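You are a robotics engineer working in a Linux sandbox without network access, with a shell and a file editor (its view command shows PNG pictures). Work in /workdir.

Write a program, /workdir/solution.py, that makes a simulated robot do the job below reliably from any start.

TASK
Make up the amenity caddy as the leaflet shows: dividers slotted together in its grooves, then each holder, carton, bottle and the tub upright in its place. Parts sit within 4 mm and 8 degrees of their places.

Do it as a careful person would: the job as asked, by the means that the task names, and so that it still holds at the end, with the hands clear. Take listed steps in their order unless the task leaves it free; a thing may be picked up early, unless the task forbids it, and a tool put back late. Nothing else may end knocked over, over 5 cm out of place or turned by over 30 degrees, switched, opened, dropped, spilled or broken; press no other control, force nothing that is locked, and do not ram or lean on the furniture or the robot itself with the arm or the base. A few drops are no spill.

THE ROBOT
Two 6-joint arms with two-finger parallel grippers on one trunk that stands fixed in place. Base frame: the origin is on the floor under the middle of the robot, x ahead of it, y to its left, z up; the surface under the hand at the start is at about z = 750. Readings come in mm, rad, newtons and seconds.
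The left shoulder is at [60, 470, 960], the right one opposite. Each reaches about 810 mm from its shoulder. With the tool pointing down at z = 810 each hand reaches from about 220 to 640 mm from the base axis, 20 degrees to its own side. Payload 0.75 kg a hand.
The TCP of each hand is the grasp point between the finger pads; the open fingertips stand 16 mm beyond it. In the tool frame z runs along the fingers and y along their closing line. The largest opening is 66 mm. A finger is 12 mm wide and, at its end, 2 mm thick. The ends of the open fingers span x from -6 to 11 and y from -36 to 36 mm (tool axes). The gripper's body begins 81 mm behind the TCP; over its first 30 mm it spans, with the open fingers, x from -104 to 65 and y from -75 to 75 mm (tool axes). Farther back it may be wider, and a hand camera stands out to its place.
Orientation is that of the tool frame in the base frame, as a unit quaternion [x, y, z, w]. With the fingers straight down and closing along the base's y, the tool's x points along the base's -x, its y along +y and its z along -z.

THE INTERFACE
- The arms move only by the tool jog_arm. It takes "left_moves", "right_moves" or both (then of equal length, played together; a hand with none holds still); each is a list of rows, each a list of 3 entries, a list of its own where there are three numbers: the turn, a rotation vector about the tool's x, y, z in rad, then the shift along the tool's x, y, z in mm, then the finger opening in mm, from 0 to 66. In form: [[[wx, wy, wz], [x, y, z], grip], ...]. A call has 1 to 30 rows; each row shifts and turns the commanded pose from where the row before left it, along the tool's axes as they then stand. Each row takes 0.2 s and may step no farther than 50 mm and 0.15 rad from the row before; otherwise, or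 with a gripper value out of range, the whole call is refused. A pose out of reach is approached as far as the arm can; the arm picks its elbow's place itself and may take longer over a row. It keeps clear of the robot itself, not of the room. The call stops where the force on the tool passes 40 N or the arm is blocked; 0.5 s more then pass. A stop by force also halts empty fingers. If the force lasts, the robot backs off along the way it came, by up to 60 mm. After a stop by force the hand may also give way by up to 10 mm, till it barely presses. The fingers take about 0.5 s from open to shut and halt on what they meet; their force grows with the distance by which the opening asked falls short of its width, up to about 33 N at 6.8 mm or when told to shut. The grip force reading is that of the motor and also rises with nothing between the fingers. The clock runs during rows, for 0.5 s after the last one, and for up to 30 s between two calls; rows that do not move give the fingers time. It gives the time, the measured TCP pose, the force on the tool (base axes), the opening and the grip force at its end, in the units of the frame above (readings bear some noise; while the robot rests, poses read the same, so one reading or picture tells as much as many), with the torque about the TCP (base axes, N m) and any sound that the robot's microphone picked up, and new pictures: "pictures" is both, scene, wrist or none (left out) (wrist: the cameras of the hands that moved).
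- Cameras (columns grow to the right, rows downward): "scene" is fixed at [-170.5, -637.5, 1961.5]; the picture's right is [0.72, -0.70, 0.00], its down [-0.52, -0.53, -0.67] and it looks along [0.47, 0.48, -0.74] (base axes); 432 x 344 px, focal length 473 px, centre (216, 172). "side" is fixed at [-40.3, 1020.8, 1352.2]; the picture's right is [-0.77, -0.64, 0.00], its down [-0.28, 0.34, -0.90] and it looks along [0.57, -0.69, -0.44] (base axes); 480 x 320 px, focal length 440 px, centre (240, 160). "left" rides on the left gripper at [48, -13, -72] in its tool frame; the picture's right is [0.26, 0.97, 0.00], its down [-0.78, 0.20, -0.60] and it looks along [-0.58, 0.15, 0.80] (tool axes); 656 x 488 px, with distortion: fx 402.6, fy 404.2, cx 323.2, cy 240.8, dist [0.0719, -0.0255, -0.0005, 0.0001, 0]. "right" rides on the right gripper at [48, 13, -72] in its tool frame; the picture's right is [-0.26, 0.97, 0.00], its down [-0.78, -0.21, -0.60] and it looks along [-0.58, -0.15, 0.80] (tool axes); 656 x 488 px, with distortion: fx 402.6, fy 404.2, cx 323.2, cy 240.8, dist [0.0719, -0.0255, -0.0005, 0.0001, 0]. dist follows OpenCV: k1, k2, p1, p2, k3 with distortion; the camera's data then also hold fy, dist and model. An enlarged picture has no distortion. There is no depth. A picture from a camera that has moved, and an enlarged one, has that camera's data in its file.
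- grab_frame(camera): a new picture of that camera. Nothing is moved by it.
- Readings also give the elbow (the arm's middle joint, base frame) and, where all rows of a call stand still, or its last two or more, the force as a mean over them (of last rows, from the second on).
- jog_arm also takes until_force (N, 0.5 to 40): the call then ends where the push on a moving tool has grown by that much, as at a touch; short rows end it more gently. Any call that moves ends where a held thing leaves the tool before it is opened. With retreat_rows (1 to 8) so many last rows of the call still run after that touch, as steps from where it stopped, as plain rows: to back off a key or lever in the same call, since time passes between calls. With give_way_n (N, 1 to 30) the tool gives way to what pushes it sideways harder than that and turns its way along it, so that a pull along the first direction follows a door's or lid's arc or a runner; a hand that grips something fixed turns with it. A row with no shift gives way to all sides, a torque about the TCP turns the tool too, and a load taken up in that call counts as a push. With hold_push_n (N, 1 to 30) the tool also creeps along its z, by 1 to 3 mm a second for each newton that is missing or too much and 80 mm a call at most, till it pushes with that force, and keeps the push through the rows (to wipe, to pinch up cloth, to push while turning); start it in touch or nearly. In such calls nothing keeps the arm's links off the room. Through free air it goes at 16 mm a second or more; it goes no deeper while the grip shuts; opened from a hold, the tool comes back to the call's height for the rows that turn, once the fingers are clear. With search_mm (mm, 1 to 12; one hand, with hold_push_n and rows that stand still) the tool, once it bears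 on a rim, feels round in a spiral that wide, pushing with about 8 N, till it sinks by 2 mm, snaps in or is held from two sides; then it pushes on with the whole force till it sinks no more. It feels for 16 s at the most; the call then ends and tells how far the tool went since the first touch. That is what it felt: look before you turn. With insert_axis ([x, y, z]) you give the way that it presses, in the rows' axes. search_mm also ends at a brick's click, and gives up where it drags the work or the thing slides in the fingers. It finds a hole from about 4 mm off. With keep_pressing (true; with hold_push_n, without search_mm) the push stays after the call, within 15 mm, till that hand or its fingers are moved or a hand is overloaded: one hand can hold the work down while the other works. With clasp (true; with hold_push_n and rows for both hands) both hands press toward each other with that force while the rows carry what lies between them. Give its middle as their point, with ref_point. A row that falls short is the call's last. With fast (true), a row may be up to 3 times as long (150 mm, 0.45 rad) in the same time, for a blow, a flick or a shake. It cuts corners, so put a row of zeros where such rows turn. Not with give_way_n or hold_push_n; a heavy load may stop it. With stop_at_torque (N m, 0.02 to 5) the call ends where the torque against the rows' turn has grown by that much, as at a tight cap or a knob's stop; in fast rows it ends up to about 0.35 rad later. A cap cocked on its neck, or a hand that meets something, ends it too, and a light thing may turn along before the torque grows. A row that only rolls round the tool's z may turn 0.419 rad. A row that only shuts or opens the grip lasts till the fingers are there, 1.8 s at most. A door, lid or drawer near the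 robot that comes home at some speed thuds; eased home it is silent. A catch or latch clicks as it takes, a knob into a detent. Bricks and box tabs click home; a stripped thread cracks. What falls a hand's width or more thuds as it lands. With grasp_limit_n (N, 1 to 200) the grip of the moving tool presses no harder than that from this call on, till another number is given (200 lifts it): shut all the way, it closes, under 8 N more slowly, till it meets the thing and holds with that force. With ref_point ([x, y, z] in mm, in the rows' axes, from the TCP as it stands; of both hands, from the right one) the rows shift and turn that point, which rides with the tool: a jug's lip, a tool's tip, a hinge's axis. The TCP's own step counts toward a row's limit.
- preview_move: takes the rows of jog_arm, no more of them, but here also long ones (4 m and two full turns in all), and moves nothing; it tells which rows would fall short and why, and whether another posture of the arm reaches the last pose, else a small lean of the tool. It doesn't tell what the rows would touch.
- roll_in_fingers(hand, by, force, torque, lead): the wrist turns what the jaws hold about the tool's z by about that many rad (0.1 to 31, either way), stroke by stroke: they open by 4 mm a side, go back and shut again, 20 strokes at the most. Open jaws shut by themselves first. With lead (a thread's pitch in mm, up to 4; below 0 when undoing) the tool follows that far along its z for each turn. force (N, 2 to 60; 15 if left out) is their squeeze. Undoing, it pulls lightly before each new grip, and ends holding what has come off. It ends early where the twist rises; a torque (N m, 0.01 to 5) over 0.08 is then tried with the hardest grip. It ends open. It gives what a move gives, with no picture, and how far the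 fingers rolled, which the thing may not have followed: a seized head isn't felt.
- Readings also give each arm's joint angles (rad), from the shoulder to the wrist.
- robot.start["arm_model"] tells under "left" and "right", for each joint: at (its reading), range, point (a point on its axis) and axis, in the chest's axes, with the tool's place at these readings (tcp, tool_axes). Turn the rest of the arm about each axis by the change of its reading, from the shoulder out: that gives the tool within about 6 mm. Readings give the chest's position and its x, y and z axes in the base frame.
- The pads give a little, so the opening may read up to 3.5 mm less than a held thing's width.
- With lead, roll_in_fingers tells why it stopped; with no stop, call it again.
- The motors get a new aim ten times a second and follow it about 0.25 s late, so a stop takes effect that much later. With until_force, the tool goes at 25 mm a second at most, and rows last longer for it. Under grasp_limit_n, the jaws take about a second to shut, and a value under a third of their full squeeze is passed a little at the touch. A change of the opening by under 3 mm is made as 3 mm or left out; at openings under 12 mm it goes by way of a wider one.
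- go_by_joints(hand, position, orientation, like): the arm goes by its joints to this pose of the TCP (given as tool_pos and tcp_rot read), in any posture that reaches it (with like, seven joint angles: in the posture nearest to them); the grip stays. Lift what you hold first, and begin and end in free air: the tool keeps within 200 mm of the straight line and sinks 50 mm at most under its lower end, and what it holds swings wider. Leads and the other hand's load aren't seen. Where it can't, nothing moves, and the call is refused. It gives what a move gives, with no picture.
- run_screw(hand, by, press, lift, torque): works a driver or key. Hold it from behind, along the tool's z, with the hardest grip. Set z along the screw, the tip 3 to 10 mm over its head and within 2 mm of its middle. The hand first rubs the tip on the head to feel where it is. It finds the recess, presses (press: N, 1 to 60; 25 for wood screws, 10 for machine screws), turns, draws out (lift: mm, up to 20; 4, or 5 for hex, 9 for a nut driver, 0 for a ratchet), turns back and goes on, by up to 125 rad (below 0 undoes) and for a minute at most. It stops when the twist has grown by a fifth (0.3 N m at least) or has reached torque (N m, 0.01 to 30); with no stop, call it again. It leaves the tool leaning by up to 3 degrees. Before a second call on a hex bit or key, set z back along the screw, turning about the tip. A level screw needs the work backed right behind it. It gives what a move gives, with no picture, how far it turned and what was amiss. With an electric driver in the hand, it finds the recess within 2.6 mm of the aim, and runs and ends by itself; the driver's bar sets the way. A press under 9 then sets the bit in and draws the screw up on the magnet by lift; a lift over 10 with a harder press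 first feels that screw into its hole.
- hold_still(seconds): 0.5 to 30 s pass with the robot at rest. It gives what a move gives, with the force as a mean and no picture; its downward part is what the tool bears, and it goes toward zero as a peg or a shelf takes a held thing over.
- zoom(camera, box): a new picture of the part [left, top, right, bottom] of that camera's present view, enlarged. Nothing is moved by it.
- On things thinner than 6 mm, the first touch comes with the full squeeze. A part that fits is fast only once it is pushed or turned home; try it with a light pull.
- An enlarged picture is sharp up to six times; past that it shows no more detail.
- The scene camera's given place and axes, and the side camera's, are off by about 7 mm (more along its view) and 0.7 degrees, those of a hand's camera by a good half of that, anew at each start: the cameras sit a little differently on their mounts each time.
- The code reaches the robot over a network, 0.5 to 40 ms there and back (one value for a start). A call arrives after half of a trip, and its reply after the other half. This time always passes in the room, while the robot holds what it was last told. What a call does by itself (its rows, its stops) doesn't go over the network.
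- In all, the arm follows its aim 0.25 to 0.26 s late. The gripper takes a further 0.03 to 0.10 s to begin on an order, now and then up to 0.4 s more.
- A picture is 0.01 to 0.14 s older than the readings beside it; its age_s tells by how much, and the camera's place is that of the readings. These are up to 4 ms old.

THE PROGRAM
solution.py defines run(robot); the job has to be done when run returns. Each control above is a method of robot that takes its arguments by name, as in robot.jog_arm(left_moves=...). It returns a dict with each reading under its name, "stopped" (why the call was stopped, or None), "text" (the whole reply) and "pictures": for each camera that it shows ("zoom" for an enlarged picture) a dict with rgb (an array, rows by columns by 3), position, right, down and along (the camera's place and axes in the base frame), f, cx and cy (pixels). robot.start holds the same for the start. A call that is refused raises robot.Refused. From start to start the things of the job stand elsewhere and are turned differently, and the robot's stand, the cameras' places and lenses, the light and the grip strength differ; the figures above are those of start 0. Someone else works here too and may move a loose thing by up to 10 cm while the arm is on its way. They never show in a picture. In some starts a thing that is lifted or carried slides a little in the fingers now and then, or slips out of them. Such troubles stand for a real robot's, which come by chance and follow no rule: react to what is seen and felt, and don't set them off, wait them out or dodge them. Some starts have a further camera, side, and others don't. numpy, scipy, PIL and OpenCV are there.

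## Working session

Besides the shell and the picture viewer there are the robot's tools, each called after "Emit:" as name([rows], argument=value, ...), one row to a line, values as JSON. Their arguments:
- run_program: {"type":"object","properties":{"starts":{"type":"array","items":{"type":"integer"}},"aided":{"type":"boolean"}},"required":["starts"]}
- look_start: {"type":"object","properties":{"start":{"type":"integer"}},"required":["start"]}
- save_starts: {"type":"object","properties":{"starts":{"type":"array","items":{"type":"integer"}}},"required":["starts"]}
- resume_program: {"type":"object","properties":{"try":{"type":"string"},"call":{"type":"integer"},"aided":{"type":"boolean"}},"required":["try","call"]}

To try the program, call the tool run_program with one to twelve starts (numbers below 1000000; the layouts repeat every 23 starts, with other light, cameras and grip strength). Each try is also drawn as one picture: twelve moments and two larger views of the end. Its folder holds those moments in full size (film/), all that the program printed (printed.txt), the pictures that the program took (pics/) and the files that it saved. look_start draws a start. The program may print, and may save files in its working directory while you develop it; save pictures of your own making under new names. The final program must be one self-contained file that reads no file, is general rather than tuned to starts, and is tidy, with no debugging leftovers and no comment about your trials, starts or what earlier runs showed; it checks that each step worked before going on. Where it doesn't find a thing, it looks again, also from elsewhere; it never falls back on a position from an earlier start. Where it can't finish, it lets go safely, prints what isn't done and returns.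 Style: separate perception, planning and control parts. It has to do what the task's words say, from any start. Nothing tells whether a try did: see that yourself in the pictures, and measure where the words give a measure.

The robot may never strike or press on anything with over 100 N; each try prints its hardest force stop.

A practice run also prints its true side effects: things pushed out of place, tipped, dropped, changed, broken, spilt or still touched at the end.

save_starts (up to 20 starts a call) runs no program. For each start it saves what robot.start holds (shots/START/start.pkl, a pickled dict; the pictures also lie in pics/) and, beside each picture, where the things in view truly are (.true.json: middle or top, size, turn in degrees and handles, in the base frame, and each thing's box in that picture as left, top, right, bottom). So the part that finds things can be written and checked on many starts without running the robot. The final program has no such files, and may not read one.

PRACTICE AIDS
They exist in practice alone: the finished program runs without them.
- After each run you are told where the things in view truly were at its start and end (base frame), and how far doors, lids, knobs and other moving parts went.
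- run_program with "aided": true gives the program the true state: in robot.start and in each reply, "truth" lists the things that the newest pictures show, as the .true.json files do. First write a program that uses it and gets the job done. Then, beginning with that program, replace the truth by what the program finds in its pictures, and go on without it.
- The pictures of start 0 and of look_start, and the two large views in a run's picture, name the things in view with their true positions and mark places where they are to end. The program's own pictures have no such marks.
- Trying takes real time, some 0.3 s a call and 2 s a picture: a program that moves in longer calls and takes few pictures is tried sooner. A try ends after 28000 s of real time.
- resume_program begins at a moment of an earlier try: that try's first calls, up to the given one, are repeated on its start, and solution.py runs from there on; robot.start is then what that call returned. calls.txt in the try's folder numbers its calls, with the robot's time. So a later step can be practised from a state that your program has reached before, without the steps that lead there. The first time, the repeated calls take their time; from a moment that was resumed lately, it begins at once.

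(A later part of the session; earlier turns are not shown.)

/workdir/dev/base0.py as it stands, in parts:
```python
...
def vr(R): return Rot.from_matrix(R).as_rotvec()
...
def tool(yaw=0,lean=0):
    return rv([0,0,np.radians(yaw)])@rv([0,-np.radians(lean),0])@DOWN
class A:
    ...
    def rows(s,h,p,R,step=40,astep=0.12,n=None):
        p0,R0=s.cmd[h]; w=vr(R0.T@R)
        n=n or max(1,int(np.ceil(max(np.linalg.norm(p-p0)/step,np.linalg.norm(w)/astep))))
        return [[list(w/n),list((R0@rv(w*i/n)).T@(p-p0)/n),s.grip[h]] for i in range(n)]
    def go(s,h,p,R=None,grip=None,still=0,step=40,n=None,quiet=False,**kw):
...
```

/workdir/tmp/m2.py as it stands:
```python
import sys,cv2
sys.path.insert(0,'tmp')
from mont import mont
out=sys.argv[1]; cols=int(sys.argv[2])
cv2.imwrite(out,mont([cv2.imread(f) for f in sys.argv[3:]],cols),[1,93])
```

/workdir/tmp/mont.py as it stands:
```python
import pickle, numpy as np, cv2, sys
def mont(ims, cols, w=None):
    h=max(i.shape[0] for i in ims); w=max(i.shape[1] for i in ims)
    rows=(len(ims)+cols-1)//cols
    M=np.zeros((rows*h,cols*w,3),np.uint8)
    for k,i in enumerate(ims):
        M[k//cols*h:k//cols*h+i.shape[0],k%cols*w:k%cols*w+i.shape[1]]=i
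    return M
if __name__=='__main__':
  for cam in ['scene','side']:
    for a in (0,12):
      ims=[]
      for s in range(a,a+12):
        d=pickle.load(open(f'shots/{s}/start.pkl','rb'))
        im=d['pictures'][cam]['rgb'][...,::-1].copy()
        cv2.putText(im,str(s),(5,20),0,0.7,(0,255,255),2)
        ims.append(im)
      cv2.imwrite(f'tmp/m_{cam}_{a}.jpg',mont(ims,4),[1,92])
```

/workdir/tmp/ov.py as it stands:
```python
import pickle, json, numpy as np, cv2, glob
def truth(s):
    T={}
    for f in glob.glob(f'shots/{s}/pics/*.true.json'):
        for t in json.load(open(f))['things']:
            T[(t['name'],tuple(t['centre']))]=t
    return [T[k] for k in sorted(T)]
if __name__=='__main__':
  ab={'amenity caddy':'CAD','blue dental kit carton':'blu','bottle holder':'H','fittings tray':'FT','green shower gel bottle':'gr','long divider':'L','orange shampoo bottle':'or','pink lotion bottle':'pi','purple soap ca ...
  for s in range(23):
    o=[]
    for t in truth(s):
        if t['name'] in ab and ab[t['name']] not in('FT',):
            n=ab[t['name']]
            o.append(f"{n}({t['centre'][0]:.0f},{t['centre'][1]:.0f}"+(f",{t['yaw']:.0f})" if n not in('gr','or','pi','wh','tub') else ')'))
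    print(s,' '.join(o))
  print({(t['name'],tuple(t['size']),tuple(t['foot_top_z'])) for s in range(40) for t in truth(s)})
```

Emit:
run_program(starts=[0])

```text
start 0: the program ran to its end; ended at 48 s after 60 calls; force stops 0; side effects: none; picture: runs/004_start0/film.png
truly, at the start (base frame, mm): amenity caddy middle [527.0, -12.0, 772.0], turned -96.0 degrees; long divider middle [462.0, 290.0, 772.0], turned -90.0 degrees; short divider middle [402.0, 358.0, 772.0], turned -90.0 degrees; short divider middle [402.0, 222.0, 772.0], turned -90.0 degrees; bottle holder middle [542.0, 350.0, 779.0], turned -90.0 degrees; bottle holder middle [526.0, 237.0, 779.0], turned 66.0 degrees; orange shampoo bottle middle [557.0, -324.0, 802.0], turned -89.0 degrees; white conditioner bottle middle [554.0, -208.0, 802.0], turned -89.0 degrees; green shower gel bottle middle [559.0, -382.0, 802.0], turned -89.0 degrees; pink lotion bottle middle [556.0, -266.0, 802.0], turned -89.0 degrees; blue dental kit carton middle [420.0, -353.0, 789.0], turned -89.0 degrees; yellow shower cap carton middle [417.0, -243.0, 789.0], turned -89.0 degrees; purple soap carton middle [485.0, -237.0, 786.0], turned -89.0 degrees; teal cotton pad tub middle [492.0, -323.0, 792.0], turned 68.0 degrees; toiletries tray middle [487.0, -296.0, 755.0], turned -89.0 degrees; fittings tray middle [480.0, 290.0, 759.0], turned -90.0 degrees
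truly, at the end (base frame, mm): amenity caddy middle [527.0, -12.0, 772.0], turned -96.0 degrees; long divider middle [462.0, 290.0, 772.0], turned -90.0 degrees; short divider middle [402.0, 358.0, 772.0], turned -90.0 degrees; short divider middle [402.0, 222.0, 772.0], turned -90.0 degrees; bottle holder middle [542.0, 350.0, 779.0], turned -90.0 degrees; bottle holder middle [526.0, 237.0, 779.0], turned 66.0 degrees; orange shampoo bottle middle [557.0, -324.0, 802.0], turned -89.0 degrees; white conditioner bottle middle [554.0, -208.0, 802.0], turned -89.0 degrees; green shower gel bottle middle [559.0, -382.0, 802.0], turned -89.0 degrees; pink lotion bottle middle [556.0, -266.0, 802.0], turned -89.0 degrees; blue dental kit carton middle [420.0, -353.0, 789.0], turned -89.0 degrees; yellow shower cap carton middle [417.0, -243.0, 789.0], turned -89.0 degrees; purple soap carton middle [485.0, -237.0, 786.0], turned -89.0 degrees; teal cotton pad tub middle [492.0, -323.0, 792.0], turned 68.0 degrees; fittings tray middle [480.0, 290.0, 759.0], turned -90.0 degrees; toiletries tray middle [487.0, -296.0, 755.0], turned -89.0 degrees
 err [-2.1  1.9 -8.5] [ 0.34  1.03 -0.11] F [-1.7, 0.6, -4.3] op 66.0  (0.7s)
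t=35.9 left cmd [400. 200. 892.] err [-2.6  2.1 -9.1] [ 0.57  1.26 -0.11] F [-1.8, 1.7, -5.4] op 66.0  (0.7s)
t=36.7 left cmd [400.  200.  890.5] err [-2.3  1.8 -7.2] [ 0.46  1.15 -0.11] F [-1.3, 0.6, -3.5] op 66.0  (0.7s)
t=37.4 left cmd [400. 200. 889.] err [-1.8  1.8 -5.7] [ 0.46  1.15 -0.11] F [2.7, -1.7, -1.2] op 66.0  (1.2s)
t=38.2 left cmd [400.  200.  887.5] err [-1.3  1.1 -4. ] [ 0.34  0.92 -0.11] F [2.9, -1.0, -0.8] op 66.0  (0.6s)
t=38.9 left cmd [400. 200. 886.] err [-0.7  0.6 -2.6] [ 0.23  0.69 -0.11] F [4.1, -2.4, -0.2] op 66.0  (0.8s)
t=39.6 left cmd [400.  200.  884.5] err [ 0.   0.3 -1. ] [ 0.    0.46 -0.11] F [2.0, -1.7, 0.4] op 66.0  (0.8s)
t=40.4 left cmd [400. 200. 883.] err [ 0.7 -0.4  0.4] [-0.23  0.34 -0.11] F [5.2, -2.8, 1.7] op 66.0  (0.7s)
t=41.1 left cmd [400.  200.  881.5] err [ 0.8 -0.5  1.4] [-0.23  0.11 -0.11] F [3.7, -4.6, 1.9] op 66.0  (0.7s)
t=41.9 left cmd [400. 200. 880.] err [ 0.9 -0.8  2.5] [-0.34  0.11 -0.11] F [4.5, -2.4, 1.5] op 66.0  (0.7s)
t=43.2 left cmd [400. 200. 900.] err [ -3.2   2.5 -12.8] [ 0.8   1.49 -0.11] F [0.2, 0.5, -4.9] op 4.3  (3.1s)
t=44.8 left cmd [400. 200. 900.] err [ -2.5   2.4 -11.7] [ 0.8   1.26 -0.11] F [1.8, -1.0, -3.8] op 32.2  (2.8s)
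t=46.5 left cmd [400. 100. 900.] err [-1.6  2.7  3.3] [-0.19  0.21  0.79] F [-5.4, 7.7, 0.4] op 66.0  (3.1s)
t=48.3 right cmd [ 400. -120.  920.] err [-1.  -4.4  1.4] [-0.39  0.05 -0.51] F [-8.0, -7.7, 0.2] op 66.0  (3.1s)
time_s: 48.3
left_tool_pos: [398.7, 102.2, 903.6]
left_tcp_rot: [0.252, 0.964, -0.024, 0.083]
left_force: [-5.0, 6.3, 0.6]
left_torque: [0.1, 0.2, 0.06]
left_opening: 66.0
left_grasp_force: 0.0
left_joint angles: [0.846, 0.456, 0.0, 1.466, -0.059, 1.056, 0.36]
left_elbow: [183.2, 330.9, 1202.9]
right_tool_pos: [399.0, -124.4, 921.4]
right_tcp_rot: [-0.254, 0.964, 0.019, 0.083]
right_force: [-8.0, -7.7, 0.2]
right_torque: [-0.16, 0.22, -0.03]
right_opening: 66.0
right_grasp_force: 0.0
right_joint angles: [0.819, 0.387, 0.0, 1.513, -0.061, 1.082, 0.328]
right_elbow: [175.3, -347.2, 1214.9]
right joints allow a turn about the tool's z of: [2.618, -3.316]
chest position: [-0.1, -0.2, 960.0]
chest axes: [[1.0, 0.0, 0.0], [0.0, 1.0, 0.0], [0.0, 0.0, 1.0]]
left hand would fall short: row 1 (row 1: the arm is stretched; short by 79.0 mm and 0.0 rad; no clear posture reaches the last pose from here) dict_keys(['stopped', 'text', 'left hand would fall short', 'pictures'])
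```

```bash
cd /workdir; cat runs/*4_start0/printed.txt; ls runs/*4_start0/pics
```

```text
dict_keys(['stopped', 'text', 'time_s', 'left_tool_pos', 'left_tcp_rot', 'left_force', 'left_torque', 'left_opening', 'left_grasp_force', 'left_joint angles', 'left_elbow', 'right_tool_pos', 'right_tcp_rot', 'right_force', 'right_torque', 'right_opening', 'right_grasp_force', 'right_joint angles', 'right_elbow', 'chest position', 'chest axes', 'pictures', 'arm_model'])
t=1.3 left cmd [ 350.  200. 1000.] err [-0.4 -2.5 -6.8] [0.69 1.03 0.  ] F [7.0, -7.0, 1.5] op 66.0  (1.4s)
time_s: 1.3
left_tool_pos: [349.6, 197.5, 993.2]
left_tcp_rot: [0.0, 1.0, 0.006, -0.009]
left_force: [7.0, -7.0, 1.5]
left_torque: [0.19, 0.12, 0.0]
left_opening: 66.0
left_grasp_force: 0.1
left_joint angles: [0.754, 0.161, 0.0, 1.59, 0.003, 1.412, 0.752]
left_elbow: [138.1, 397.1, 1246.9]
right_tool_pos: [346.1, -233.9, 1000.1]
right_tcp_rot: [-0.001, 1.0, -0.002, -0.004]
right_force: [0.2, -0.4, 0.0]
right_torque: [-0.04, 0.01, -0.03]
right_opening: 66.0
right_grasp_force: 0.1
right_joint angles: [0.689, 0.063, 0.0, 1.696, 0.002, 1.395, 0.686]
right_elbow: [119.9, -420.0, 1255.9]
left joints allow a turn about the tool's z of: [3.665, -2.269]
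chest position: [-0.1, -0.2, 960.0]
chest axes: [[1.0, 0.0, 0.0], [0.0, 1.0, 0.0], [0.0, 0.0, 1.0]]
t=2.0 left cmd [ 350.  200. 1000.] err [-0.8 -2.  -7. ] [ 0.57  0.92 -0.11] F [6.6, -7.8, 1.4] op 66.0  (0.7s)
t=2.7 left cmd [ 350.  200. 1000.] err [-0.8 -1.7 -6.9] [ 0.57  0.92 -0.11] F [7.8, -7.4, 1.9] op 66.0  (0.6s)
t=3.5 left cmd [ 350.  200. 1000.] err [-0.8 -1.6 -6.9] [ 0.57  0.92 -0.11] F [6.1, -7.3, 1.1] op 66.0  (0.6s)
t=4.8 left cmd [400. 200. 880.] err [-0.3 -3.   8.4] [-0.69 -0.46 -0.23] F [0.7, -1.9, 2.5] op 66.0  (1.4s)
t=5.6 left cmd [400. 200. 880.] err [ 0.  -3.   7.1] [-0.69 -0.46 -0.23] F [0.5, -1.0, 3.6] op 66.0  (0.7s)
t=6.3 left cmd [400. 200. 880.] err [ 0.  -2.8  6.9] [-0.69 -0.46 -0.11] F [1.0, -1.5, 3.0] op 66.0  (1.4s)
t=7.0 left cmd [401.5 200.  880. ] err [-1.2 -2.2  5.6] [-0.57 -0.34 -0.23] F [-4.6, 2.5, 1.0] op 66.0  (1.0s)
t=7.8 left cmd [403. 200. 880.] err [-1.6 -0.7  3.6] [-0.34 -0.23 -0.11] F [-8.0, 5.5, 0.2] op 66.0  (0.9s)
t=8.5 left cmd [404.5 200.  880. ] err [-1.9 -1.1  3.3] [-0.46 -0.23 -0.11] F [-7.5, 6.7, 0.2] op 66.0  (0.9s)
t=9.3 left cmd [406. 200. 880.] err [-1.8 -0.8  3.3] [-0.46 -0.23 -0.11] F [-7.9, 5.9, -0.7] op 66.0  (0.6s)
t=10.0 left cmd [407.5 200.  880. ] err [-1.6 -0.6  4. ] [-0.34 -0.23 -0.11] F [-7.3, 5.6, -0.6] op 66.0  (0.8s)
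t=10.7 left cmd [409. 200. 880.] err [-2.4 -1.   3.8] [-0.34 -0.23 -0.11] F [-7.4, 6.0, -0.4] op 66.0  (0.8s)
t=11.5 left cmd [410.5 200.  880. ] err [-1.9 -1.   3.5] [-0.34 -0.23 -0.11] F [-8.7, 5.9, -1.0] op 66.0  (1.1s)
t=12.2 left cmd [412. 200. 880.] err [-1.7 -0.8  4. ] [-0.34 -0.23 -0.11] F [-8.6, 5.5, 0.1] op 66.0  (0.8s)
t=13.0 left cmd [410.5 200.  880. ] err [ 0.  -0.9  4. ] [-0.34 -0.23 -0.11] F [-3.0, 2.8, 0.3] op 66.0  (0.8s)
t=13.7 left cmd [409. 200. 880.] err [ 1.5 -0.9  4. ] [-0.34 -0.23 -0.11] F [0.2, 0.7, 1.2] op 66.0  (0.8s)
t=14.4 left cmd [407.5 200.  880. ] err [ 2.6 -0.6  3.5] [-0.34 -0.11 -0.11] F [2.2, -2.5, 3.1] op 66.0  (0.6s)
t=15.2 left cmd [406. 200. 880.] err [2.  0.1 1.3] [-0.23  0.11 -0.11] F [5.2, -1.9, 2.2] op 66.0  (0.6s)
t=15.9 left cmd [404.5 200.  880. ] err [1.8 0.2 0.2] [-0.11  0.34 -0.11] F [4.9, -4.7, 1.4] op 66.0  (0.8s)
t=16.7 left cmd [403. 200. 880.] err [ 1.3  0.6 -2. ] [ 0.11  0.46 -0.11] F [6.2, -4.3, 1.1] op 66.0  (1.2s)
t=17.4 left cmd [401.5 200.  880. ] err [ 1.3  0.5 -3.2] [ 0.11  0.57 -0.11] F [5.8, -4.4, -0.2] op 66.0  (0.7s)
t=18.1 left cmd [400. 200. 880.] err [ 1.4  0.9 -4.3] [ 0.23  0.69 -0.11] F [6.1, -5.8, -0.5] op 66.0  (0.7s)
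t=18.9 left cmd [400.  201.5 880. ] err [ 0.2 -0.1 -5.7] [ 0.34  0.8  -0.11] F [7.2, -5.1, -0.9] op 66.0  (0.7s)
t=19.6 left cmd [400. 203. 880.] err [-0.6 -0.6 -6.8] [ 0.46  0.92 -0.11] F [6.7, -4.9, -0.7] op 66.0  (0.9s)
t=20.4 left cmd [400.  204.5 880. ] err [-1.5 -0.8 -7.9] [ 0.57  1.15 -0.11] F [8.0, -5.9, -1.6] op 66.0  (0.7s)
t=21.1 left cmd [400. 206. 880.] err [-1.4 -0.8 -8.5] [ 0.57  1.15 -0.11] F [8.3, -6.8, -1.6] op 66.0  (0.7s)
t=21.9 left cmd [400.  207.5 880. ] err [-2.  -1.4 -9.1] [ 0.57  1.15 -0.11] F [7.8, -6.8, -2.8] op 66.0  (1.4s)
t=22.6 left cmd [400. 209. 880.] err [-2.  -1.6 -8.4] [ 0.57  1.15 -0.11] F [8.2, -6.7, -0.8] op 66.0  (0.8s)
t=23.3 left cmd [400.  210.5 880. ] err [-1.8 -1.2 -8.3] [ 0.57  1.15 -0.11] F [8.4, -7.0, -1.6] op 66.0  (0.8s)
t=24.1 left cmd [400. 212. 880.] err [-1.5 -1.1 -8.4] [ 0.57  1.15 -0.11] F [8.4, -7.2, -1.6] op 66.0  (0.7s)
t=24.8 left cmd [400.  210.5 880. ] err [-1.6  0.5 -8.3] [ 0.57  1.15 -0.11] F [4.4, -3.5, -2.3] op 66.0  (0.7s)
t=25.6 left cmd [400. 209. 880.] err [-1.7  1.8 -8.2] [ 0.46  1.15 -0.11] F [2.4, -1.7, -2.8] op 66.0  (0.7s)
t=26.3 left cmd [400.  207.5 880. ] err [-1.8  2.9 -7.9] [ 0.46  1.15 -0.11] F [-1.0, 1.8, -4.6] op 66.0  (0.7s)
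t=27.0 left cmd [400. 206. 880.] err [-2.   2.4 -6.9] [ 0.34  1.03 -0.11] F [-2.6, 2.7, -5.3] op 66.0  (1.5s)
t=27.8 left cmd [400.  204.5 880. ] err [-2.7  2.6 -6.8] [ 0.34  1.03 -0.11] F [-1.5, 2.2, -3.5] op 66.0  (0.9s)
t=28.5 left cmd [400. 203. 880.] err [-1.5  2.6 -4.8] [ 0.23  0.69 -0.11] F [-3.4, 3.1, -3.5] op 66.0  (0.9s)
t=29.3 left cmd [400.  201.5 880. ] err [-1.7  2.3 -3.8] [ 0.23  0.69 -0.11] F [-3.8, 4.1, -3.5] op 66.0  (0.7s)
t=30.0 left cmd [400. 200. 880.] err [-1.5  2.3 -2.8] [ 0.11  0.46 -0.11] F [-4.4, 3.3, -2.0] op 66.0  (0.7s)
t=30.8 left cmd [400.  200.  881.5] err [-1.5  1.8 -3.4] [ 0.11  0.46 -0.11] F [-4.1, 3.2, -2.3] op 66.0  (0.7s)
t=31.5 left cmd [400. 200. 883.] err [-1.2  1.3 -4.1] [ 0.11  0.46 -0.11] F [-4.0, 3.8, -1.8] op 66.0  (0.7s)
t=32.2 left cmd [400.  200.  884.5] err [-1.7  1.7 -5.4] [ 0.23  0.69 -0.11] F [-3.9, 2.6, -3.8] op 66.0  (1.2s)
t=33.0 left cmd [400. 200. 886.] err [-1.6  1.6 -5.7] [ 0.23  0.8  -0.11] F [-3.4, 2.0, -3.0] op 66.0  (0.7s)
t=33.7 left cmd [400.  200.  887.5] err [-1.8  1.5 -6.3] [ 0.34  0.92 -0.11] F [-2.9, 3.1, -3.3] op 66.0  (0.7s)
t=34.5 left cmd [400. 200. 889.] err [-2.1  2.  -7.3] [ 0.34  1.03 -0.11] F [-2.7, 1.6, -4.7] op 66.0  (0.8s)
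t=35.2 left cmd [400.  200.  890.5] err [-2.1  1.9 -8.5] [ 0.34  1.03 -0.11] F [-1.7, 0.6, -4.3] op 66.0  (0.7s)
t=35.9 left cmd [400. 200. 892.] err [-2.6  2.1 -9.1] [ 0.57  1.26 -0.11] F [-1.8, 1.7, -5.4] op 66.0  (0.7s)
t=36.7 left cmd [400.  200.  890.5] err [-2.3  1.8 -7.2] [ 0.46  1.15 -0.11] F [-1.3, 0.6, -3.5] op 66.0  (0.7s)
t=37.4 left cmd [400. 200. 889.] err [-1.8  1.8 -5.7] [ 0.46  1.15 -0.11] F [2.7, -1.7, -1.2] op 66.0  (1.2s)
t=38.2 left cmd [400.  200.  887.5] err [-1.3  1.1 -4. ] [ 0.34  0.92 -0.11] F [2.9, -1.0, -0.8] op 66.0  (0.6s)
t=38.9 left cmd [400. 200. 886.] err [-0.7  0.6 -2.6] [ 0.23  0.69 -0.11] F [4.1, -2.4, -0.2] op 66.0  (0.8s)
t=39.6 left cmd [400.  200.  884.5] err [ 0.   0.3 -1. ] [ 0.    0.46 -0.11] F [2.0, -1.7, 0.4] op 66.0  (0.8s)
t=40.4 left cmd [400. 200. 883.] err [ 0.7 -0.4  0.4] [-0.23  0.34 -0.11] F [5.2, -2.8, 1.7] op 66.0  (0.7s)
t=41.1 left cmd [400.  200.  881.5] err [ 0.8 -0.5  1.4] [-0.23  0.11 -0.11] F [3.7, -4.6, 1.9] op 66.0  (0.7s)
t=41.9 left cmd [400. 200. 880.] err [ 0.9 -0.8  2.5] [-0.34  0.11 -0.11] F [4.5, -2.4, 1.5] op 66.0  (0.7s)
t=43.2 left cmd [400. 200. 900.] err [ -3.2   2.5 -12.8] [ 0.8   1.49 -0.11] F [0.2, 0.5, -4.9] op 4.3  (3.1s)
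t=44.8 left cmd [400. 200. 900.] err [ -2.5   2.4 -11.7] [ 0.8   1.26 -0.11] F [1.8, -1.0, -3.8] op 32.2  (2.8s)
t=46.5 left cmd [400. 100. 900.] err [-1.6  2.7  3.3] [-0.19  0.21  0.79] F [-5.4, 7.7, 0.4] op 66.0  (3.1s)
t=48.3 right cmd [ 400. -120.  920.] err [-1.  -4.4  1.4] [-0.39  0.05 -0.51] F [-8.0, -7.7, 0.2] op 66.0  (3.1s)
time_s: 48.3
left_tool_pos: [398.7, 102.2, 903.6]
left_tcp_rot: [0.252, 0.964, -0.024, 0.083]
left_force: [-5.0, 6.3, 0.6]
left_torque: [0.1, 0.2, 0.06]
left_opening: 66.0
left_grasp_force: 0.0
left_joint angles: [0.846, 0.456, 0.0, 1.466, -0.059, 1.056, 0.36]
left_elbow: [183.2, 330.9, 1202.9]
right_tool_pos: [399.0, -124.4, 921.4]
right_tcp_rot: [-0.254, 0.964, 0.019, 0.083]
right_force: [-8.0, -7.7, 0.2]
right_torque: [-0.16, 0.22, -0.03]
right_opening: 66.0
right_grasp_force: 0.0
right_joint angles: [0.819, 0.387, 0.0, 1.513, -0.061, 1.082, 0.328]
right_elbow: [175.3, -347.2, 1214.9]
right joints allow a turn about the tool's z of: [2.618, -3.316]
chest position: [-0.1, -0.2, 960.0]
chest axes: [[1.0, 0.0, 0.0], [0.0, 1.0, 0.0], [0.0, 0.0, 1.0]]
left hand would fall short: row 1 (row 1: the arm is stretched; short by 79.0 mm and 0.0 rad; no clear posture reaches the last pose from here) dict_keys(['stopped', 'text', 'left hand would fall short', 'pictures'])
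000_left.json
000_left.png
000_right.json
000_right.png
000_scene.json
000_scene.png
000_side.json
000_side.png
064_left.json
064_left.png
064_scene.json
064_scene.png
065_left.json
065_left.png
066_left.json
066_left.png
067_right.json
067_right.png
```

```bash
cd /workdir; R=runs/004_start0/pics; python3 tmp/m2.py tmp/a.jpg 2 $R/064_left.png $R/065_left.png $R/066_left.png $R/067_right.png
```

```text
(no output)
```

View /workdir/tmp/a.jpg

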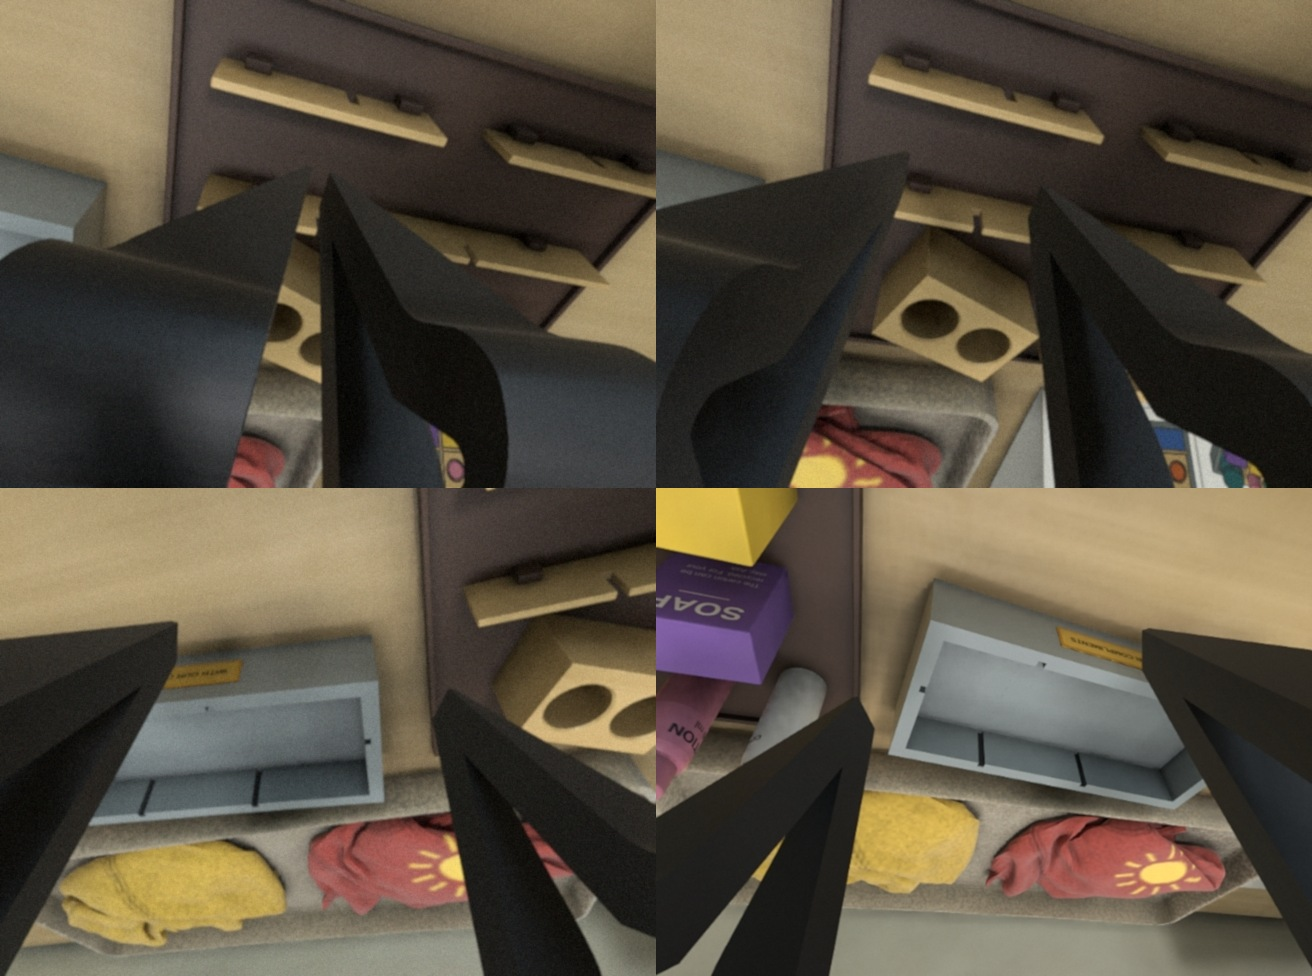

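```bash
cd /workdir; cat dev/base0.py > solution.py; cat >> solution.py <<'E'
def run(robot):
    a=A(robot)
    def tr():
        for t in a.r.get('truth',[]):
            if 'caddy' in t['name']: print('   ',t)
    a.go('right',[330,-150,930],tool(35,10),pictures='wrist')
    a.go('left',[535,109,900],tool(-6,25),grip=40)
    a.go('left',[540,109,830],tool(-6,25),grip=40,still=1,pictures='both')
    a.go('left',[540,109,785],step=10,still=1,pictures='both')
    r=robot.grab_frame(camera='right')
    r=robot.zoom(camera='side',box=[260,100,380,200])
    a.go('left',[540,109,785],grip=0,still=3,pictures='both'); tr()
    a.go('left',[510,109,785],step=5,still=2,pictures='both'); tr()
    a.go('left',[480,109,785],step=5,still=2,pictures='both'); tr()
    a.go('left',[480,109,825],step=5,still=2,pictures='both'); tr()
    print(a.r['text'][:400])
    r=robot.zoom(camera='side',box=[260,100,380,200])
    a.go('left',[470,109,790],step=5,still=2,pictures='both'); tr()
    a.go('left',[340,109,790],step=10,still=2,pictures='both'); tr()
    a.go('left',[340,109,790],grip=30,still=3)
    a.go('left',[340,109,950],still=1,pictures='both'); tr()
E
```

```text
(no output)
```

Emit:
run_program(starts=[0], aided=true)

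```text
start 0: the program ran to its end; ended at 24 s after 15 calls; force stops 0; side effects: none; picture: runs/005_start0/film.png
truly, at the start (base frame, mm): amenity caddy middle [527.0, -12.0, 772.0], turned -96.0 degrees; long divider middle [462.0, 290.0, 772.0], turned -90.0 degrees; short divider middle [402.0, 358.0, 772.0], turned -90.0 degrees; short divider middle [402.0, 222.0, 772.0], turned -90.0 degrees; bottle holder middle [542.0, 350.0, 779.0], turned -90.0 degrees; bottle holder middle [526.0, 237.0, 779.0], turned 66.0 degrees; orange shampoo bottle middle [557.0, -324.0, 802.0], turned -89.0 degrees; white conditioner bottle middle [554.0, -208.0, 802.0], turned -89.0 degrees; green shower gel bottle middle [559.0, -382.0, 802.0], turned -89.0 degrees; pink lotion bottle middle [556.0, -266.0, 802.0], turned -89.0 degrees; blue dental kit carton middle [420.0, -353.0, 789.0], turned -89.0 degrees; yellow shower cap carton middle [417.0, -243.0, 789.0], turned -89.0 degrees; purple soap carton middle [485.0, -237.0, 786.0], turned -89.0 degrees; teal cotton pad tub middle [492.0, -323.0, 792.0], turned 68.0 degrees; toiletries tray middle [487.0, -296.0, 755.0], turned -89.0 degrees; fittings tray middle [480.0, 290.0, 759.0], turned -90.0 degrees
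truly, at the end (base frame, mm): amenity caddy middle [377.0, -2.0, 772.0], turned -80.0 degrees; long divider middle [462.0, 290.0, 772.0], turned -90.0 degrees; short divider middle [402.0, 358.0, 772.0], turned -90.0 degrees; short divider middle [402.0, 222.0, 772.0], turned -90.0 degrees; bottle holder middle [542.0, 350.0, 779.0], turned -90.0 degrees; bottle holder middle [526.0, 237.0, 779.0], turned 66.0 degrees; orange shampoo bottle middle [557.0, -324.0, 802.0], turned -89.0 degrees; white conditioner bottle middle [554.0, -208.0, 802.0], turned -89.0 degrees; green shower gel bottle middle [559.0, -382.0, 802.0], turned -89.0 degrees; pink lotion bottle middle [556.0, -266.0, 802.0], turned -89.0 degrees; blue dental kit carton middle [420.0, -353.0, 789.0], turned -89.0 degrees; yellow shower cap carton middle [417.0, -243.0, 789.0], turned -89.0 degrees; purple soap carton middle [485.0, -237.0, 786.0], turned -89.0 degrees; teal cotton pad tub middle [492.0, -323.0, 792.0], turned 68.0 degrees; toiletries tray middle [487.0, -296.0, 755.0], turned -89.0 degrees; fittings tray middle [480.0, 290.0, 759.0], turned -90.0 degrees
40. 109. 830.] err [-0.3 -5.1  8.6] [-0.59 -0.09 -0.36] F [1.6, -2.9, 2.7] op 40.0  (2.6s)
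t=6.4 left cmd [540. 109. 785.] err [ 1.4 -4.4  8.5] [-0.63 -0.31 -0.24] F [2.6, -2.2, 3.9] op 40.0  (3.6s)
t=8.1 left cmd [540. 109. 785.] err [ 1.6 -3.   8. ] [-0.51 -0.18 -0.21] F [-0.2, -0.8, 6.7] op 9.8  (3.4s)
    {'name': 'amenity caddy', 'centre': [527.0, -13.0, 772.0], 'size': [252.0, 116.0, 44.0], 'yaw': -96.0, 'tilt': 0, 'foot_top_z': [750.0, 794.0]}
t=10.2 left cmd [510. 109. 785.] err [13.4  2.3  7.9] [-1.55 -0.82  1.67] F [17.5, -10.7, 3.8] op 9.9  (4.8s)
    {'name': 'amenity caddy', 'centre': [517.0, -8.0, 772.0], 'size': [252.0, 116.0, 44.0], 'yaw': -92.0, 'tilt': 0, 'foot_top_z': [750.0, 794.0]}
t=12.4 left cmd [480. 109. 785.] err [16.7  6.7  7.4] [-1.21 -0.95  2.22] F [19.7, -9.0, 4.0] op 10.7  (5.4s)
    {'name': 'amenity caddy', 'centre': [499.0, -4.0, 772.0], 'size': [252.0, 116.0, 44.0], 'yaw': -88.0, 'tilt': 0, 'foot_top_z': [750.0, 794.0]}
t=14.9 left cmd [480. 109. 825.] err [ -2.5   8.1 -28.1] [1.04 2.44 2.44] F [8.6, -6.5, -12.3] op 11.3  (6.0s)
    {'name': 'amenity caddy', 'centre': [485.0, -2.0, 774.0], 'size': [252.0, 116.0, 44.0], 'yaw': -85.0, 'tilt': 1, 'foot_top_z': [750.0, 798.0]}
time_s: 14.9
left_tool_pos: [477.5, 117.1, 796.9]
left_tcp_rot: [0.032, 0.98, 0.001, 0.195]
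left_force: [8.6, -6.5, -12.3]
left_mean force: [8.78, -6.83, -12.24]
left_torque: [-0.04, -0.32, 0.53]
left_opening: 11.3
left_grasp_force: 32.9
left_joint angles: [0.799, 0.709, 0.0, 1.456, -0.412, 0.731, 1.005]
left_elbow: [228.2, 298.1, 1149.1]
right_tool_pos: [329.9, -150.4, 933.7]
right_tcp_rot: [-0.2
t=17.5 left cmd [470. 109. 790.] err [6.6 8.7 2.1] [-0.06  0.52  2.69] F [0.9, 2.0, 9.5] op 11.3  (5.0s)
    {'name': 'amenity caddy', 'centre': [485.0, -2.0, 772.0], 'size': [252.0, 116.0, 44.0], 'yaw': -85.0, 'tilt': 0, 'foot_top_z': [750.0, 794.0]}
t=21.1 left cmd [340. 109. 790.] err [14.7  6.3  2. ] [-0.66 -0.4   3.04] F [13.5, -8.4, 0.0] op 12.9  (7.6s)
    {'name': 'amenity caddy', 'centre': [377.0, -2.0, 772.0], 'size': [252.0, 116.0, 44.0], 'yaw': -80.0, 'tilt': 0, 'foot_top_z': [750.0, 794.0]}
t=22.6 left cmd [340. 109. 790.] err [ 3.   2.6 -1. ] [0.27 0.   0.54] F [2.6, -4.0, -0.8] op 29.9  (1.9s)
t=24.2 left cmd [340. 109. 950.] err [  0.1   3.6 -13.3] [1.42 0.78 0.32] F [1.1, 0.0, -6.8] op 29.9  (3.5s)
    {'name': 'amenity caddy', 'centre': [377.0, -2.0, 772.0], 'size': [252.0, 116.0, 44.0], 'yaw': -80.0, 'tilt': 0, 'foot_top_z': [750.0, 794.0]}
```

```bash
cd /workdir
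cat > tmp/leaf.py <<'E'
import sys; sys.path.insert(0,'tmp')
from ov import truth
from mont import mont
import numpy as np, cv2, pickle
def ray(p,uv): return p['along']+p['right']*(uv[0]-p['cx'])/p['f']+p['down']*(uv[1]-p['cy'])/p['f']
def proj(p,X):
    d=X-p['position']; return np.stack([p['cx']+p['f']*(d@p['right'])/(d@p['along']),p['cy']+p['f']*(d@p['down'])/(d@p['along'])],-1)
p=pickle.load(open('shots/0/start.pkl','rb'))['pictures']['side']
def hit(uv,z): r=ray(p,uv); return p['position']+r*(z-p['position'][2])/r[2]
a=hit((205,203),752); b=hit((58,298),752); print(a,b,np.linalg.norm(a-b))
r=ray(p,(158,96)); e=(b-a)/np.linalg.norm(a-b); c=p['position']+r*((a-p['position'])@e)/(r@e); print(c)
ims=[]
for s in range(40):
    P=pickle.load(open(f'shots/{s}/start.pkl','rb'))['pictures']
    y=[t for t in truth(s) if t['name'].startswith('yellow')][0]['centre']
    off=np.array([round((y[0]-412)/50)*50,round((y[1]+240)/50)*50,0])
    u,v=np.meshgrid(np.linspace(0.72,-0.06,300),np.linspace(0.48,-0.08,150))
    X=a+off+u[...,None]*(b-a)+v[...,None]*(c-a)
    best=None
    for k in('side','scene'):
        uv=proj(P[k],X).astype(np.float32); ar=cv2.contourArea(np.array([uv[0,0],uv[0,-1],uv[-1,-1],uv[-1,0]]))
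        if best is None or ar>best[0]: best=(ar,cv2.remap(P[k]['rgb'][...,::-1].copy(),uv[...,0],uv[...,1],cv2.INTER_CUBIC))
    ims.append(best[1])
cv2.imwrite('tmp/a.jpg',mont(ims,5))
E
python3 tmp/leaf.py
```

```text
[651.91112779 322.8775531  752.        ] [630.22032253 749.4322973  752.        ] 427.1058894866697
[ 795.04573079  330.15611427 1013.66238888]
```

View /workdir/tmp/a.jpg

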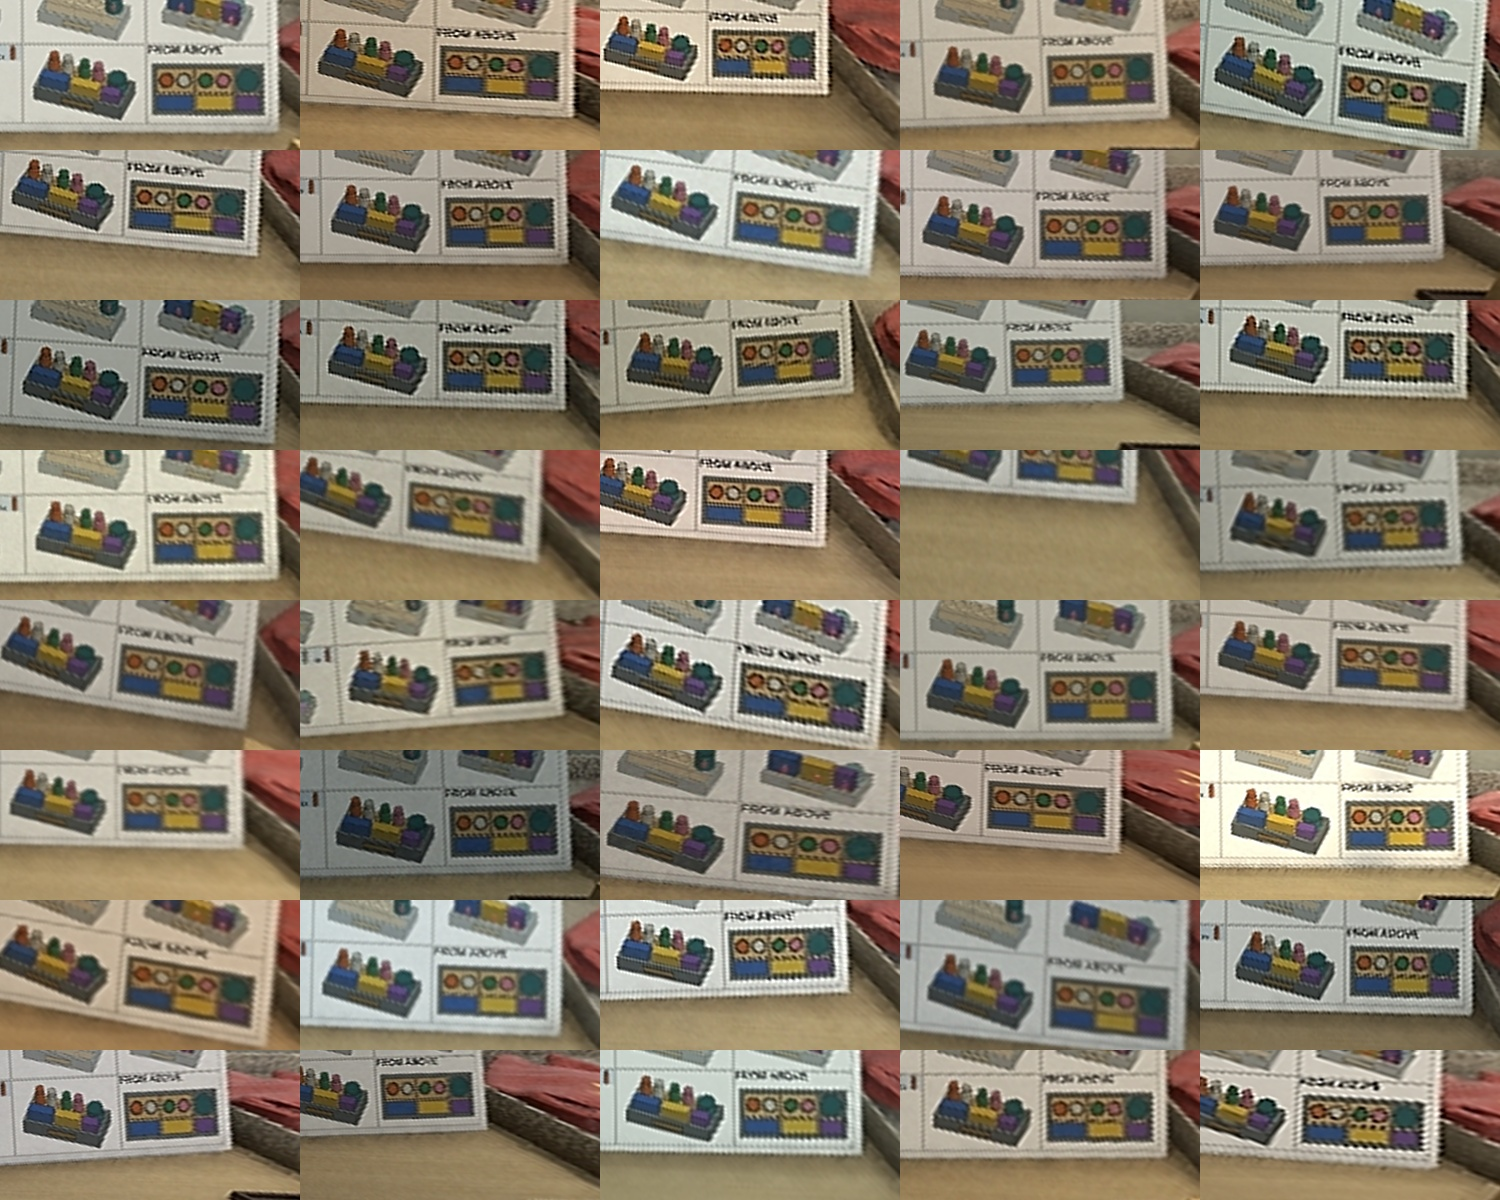

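```bash
cd /workdir; cat > dev/kin0.py <<'E'
def rz(a): c,s=np.cos(a),np.sin(a); return np.array([[c,-s,0],[s,c,0],[0,0,1.]])
def ry(a): c,s=np.cos(a),np.sin(a); return np.array([[c,0,s],[0,1.,0],[-s,0,c]])
L1,L2,L3,KINK=305.94,300.0,199.7,0.1974
def fk(h,q):
    s=1 if h=='right' else -1
    B=rz(s*q[0]); F=B@ry(q[1]+q[2]); R=F@rz(s*q[3])@ry(q[4])@rz(s*q[5])
    p=np.array([60,-470*s,960.])+(B@ry(q[1]+KINK))[:,2]*L1+F[:,2]*L2+R[:,2]*L3
    return p,R
def ik(h,p,R):
    s=1 if h=='right' else -1
    w=p-R[:,2]*L3-np.array([60,-470*s,960.]); d=np.linalg.norm(w)
    if d>L1+L2-1: return None
    psi=np.arctan2(w[1],w[0]); el=np.arctan2(np.hypot(w[0],w[1]),w[2])
    a=np.arccos((L1**2+d*d-L2**2)/(2*L1*d)); b=np.arccos((L2**2+d*d-L1**2)/(2*L2*d))
    q1=el-a-KINK; q2=el+b-q1
    W=(rz(psi)@ry(q1+q2)).T@R
    return np.array([s*psi,q1,q2,s*np.arctan2(W[1,2],W[0,2]),np.arccos(np.clip(W[2,2],-1,1)),s*np.arctan2(W[2,1],-W[2,0])])
E
cat dev/base0.py dev/kin0.py > tmp/t.py; cat >> tmp/t.py <<'E'
for s in range(0,40,7):
    d=pickle.load(open(f'shots/{s}/start.pkl','rb'))
    for h in('left','right'):
        m=d['arm_model'][h]; q=np.delete(m['at'],2); p,R=fk(h,q)
        print(p-np.array(m['tcp'])-[0,0,960], np.degrees(vr(R@np.array(m['tool_axes']))), 1000*(ik(h,p,R)-q), 1000*(ik(h,np.array(d[h+'_tool_pos']),Rot.from_quat(d[h+'_tcp_rot']).as_matrix())-np.delete(d[h+'_joint angles'],2)))
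E
python3 tmp/t.py
cat dev/base0.py dev/kin0.py > solution.py; cat >> solution.py <<'E'
def run(robot):
    a=A(robot); shots=[]
    def both(pl,pr,still=1,n=None,grip=(66,66),**kw):
        a.grip['left'],a.grip['right']=grip
        n=n or max(len(a.rows('left',*pl)),len(a.rows('right',*pr)))
        mv={h+'_moves':a.rows(h,*P,n=n)+[[[0,0,0],[0,0,0],a.grip[h]]]*still for h,P in(('left',pl),('right',pr))}
        a.r=robot.jog_arm(**mv,**kw); a.cmd={'left':pl,'right':pr}
        a.log.append(dict(cmd=dict(a.cmd),r={k:v for k,v in a.r.items() if k!='pictures'}))
        if a.r['stopped']: print('STOP',a.r['stopped'])
        if kw.get('pictures'): shots.append(a.r)
    def P(p,y,l): return np.array(p,float),tool(y,l)
    both(P([380,170,950],0,10),P([380,-170,950],0,10))
    q={h:ik(h,*a.cmd[h]) for h in a.cmd}
    sg=np.array([1,-1,1,1,-1,1.])
    for k in [1,2,3,4,5,6,5,4,3,2,1,0,-1,-2,-3,-4,-3,-2,-1,0,1,2]:
        both(*[fk(h,q[h]+sg*k*0.012) for h in('left','right')],still=2,n=1)
    pickle.dump(a.log,open('hyst.pkl','wb'))
    cy=[t for t in robot.start['truth'] if 'caddy' in t['name']][0]['centre'][1]
    for (x,y,z,yw,l) in [(330,140,1000,-30,0),(380,130,920,-35,5),(430,170,950,-90,0),(480,180,930,-80,10),(400,130,1050,-45,-10),(330,300,1080,0,-10),(430,300,930,0,-15),(400,290,900,-90,0)]:
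        both(P([x,cy*0.7+y,z],yw,l),P([x,cy*0.7-y,z+(30 if y>200 else 0)],-yw,l),still=2,pictures='wrist')
    pickle.dump(dict(start=robot.start,shots=shots),open('shots.pkl','wb'))
E
```

```text
[ 0.18 -0.3  -0.15] [-0.01  0.04 -0.04] [-0. -0.  0.  0.  0. -0.] [-0.98 -3.77  4.06 -0.39 -2.5   1.1 ]
[0.26 0.36 0.04] [0.   0.04 0.05] [-0. -0.  0. -0.  0.  0.] [ 0.11 -2.07  1.63  0.45 -1.98  1.03]
[ 0.16 -0.29 -0.08] [-0.    0.05 -0.04] [ 0.  0. -0.  0.  0.  0.] [-0.86 -2.19  2.53  0.14 -1.94  1.15]
[ 0.27  0.32 -0.07] [-0.01  0.05  0.05] [ 0. -0.  0. -0.  0.  0.] [ 0.84 -1.56  3.58 -1.4  -0.63  0.82]
[ 0.23 -0.27 -0.06] [-0.    0.04 -0.04] [ 0. -0.  0. -0. -0.  0.] [-0.88 -1.81  3.2  -0.57 -3.57  1.06]
[ 0.25  0.36 -0.11] [-0.    0.05  0.04] [ 0. -0.  0.  0.  0.  0.] [ 1.09 -2.59  3.4  -1.17 -1.91  1.43]
[ 0.19 -0.3  -0.05] [-0.01  0.05 -0.04] [-0. -0.  0. -0.  0. -0.] [ 0.67 -1.27  4.3  -1.45 -2.86  0.7 ]
[ 0.18 -0.3   0.23] [-0.01  0.04  0.05] [-0.  0.  0.  0. -0. -0.] [-1.26 -2.96  3.93  1.6  -2.13 -0.78]
[ 0.08 -0.33 -0.23] [ 0.    0.05 -0.05] [ 0. -0.  0. -0. -0.  0.] [ 0.2  -3.3   2.84 -0.99 -0.86 -0.87]
[0.38 0.17 0.07] [0.   0.05 0.05] [ 0.  0.  0.  0.  0. -0.] [ 0.16 -0.84  2.01 -0.45 -0.64  2.22]
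[ 0.26 -0.27 -0.16] [-0.01  0.04 -0.04] [ 0. -0.  0.  0. -0.  0.] [ 0.76 -3.31  3.57 -0.65 -1.94  0.58]
[ 0.26  0.24 -0.12] [-0.    0.05  0.05] [ 0. -0.  0. -0.  0.  0.] [-0.65 -1.73  0.35  0.06  1.63 -0.28]
```

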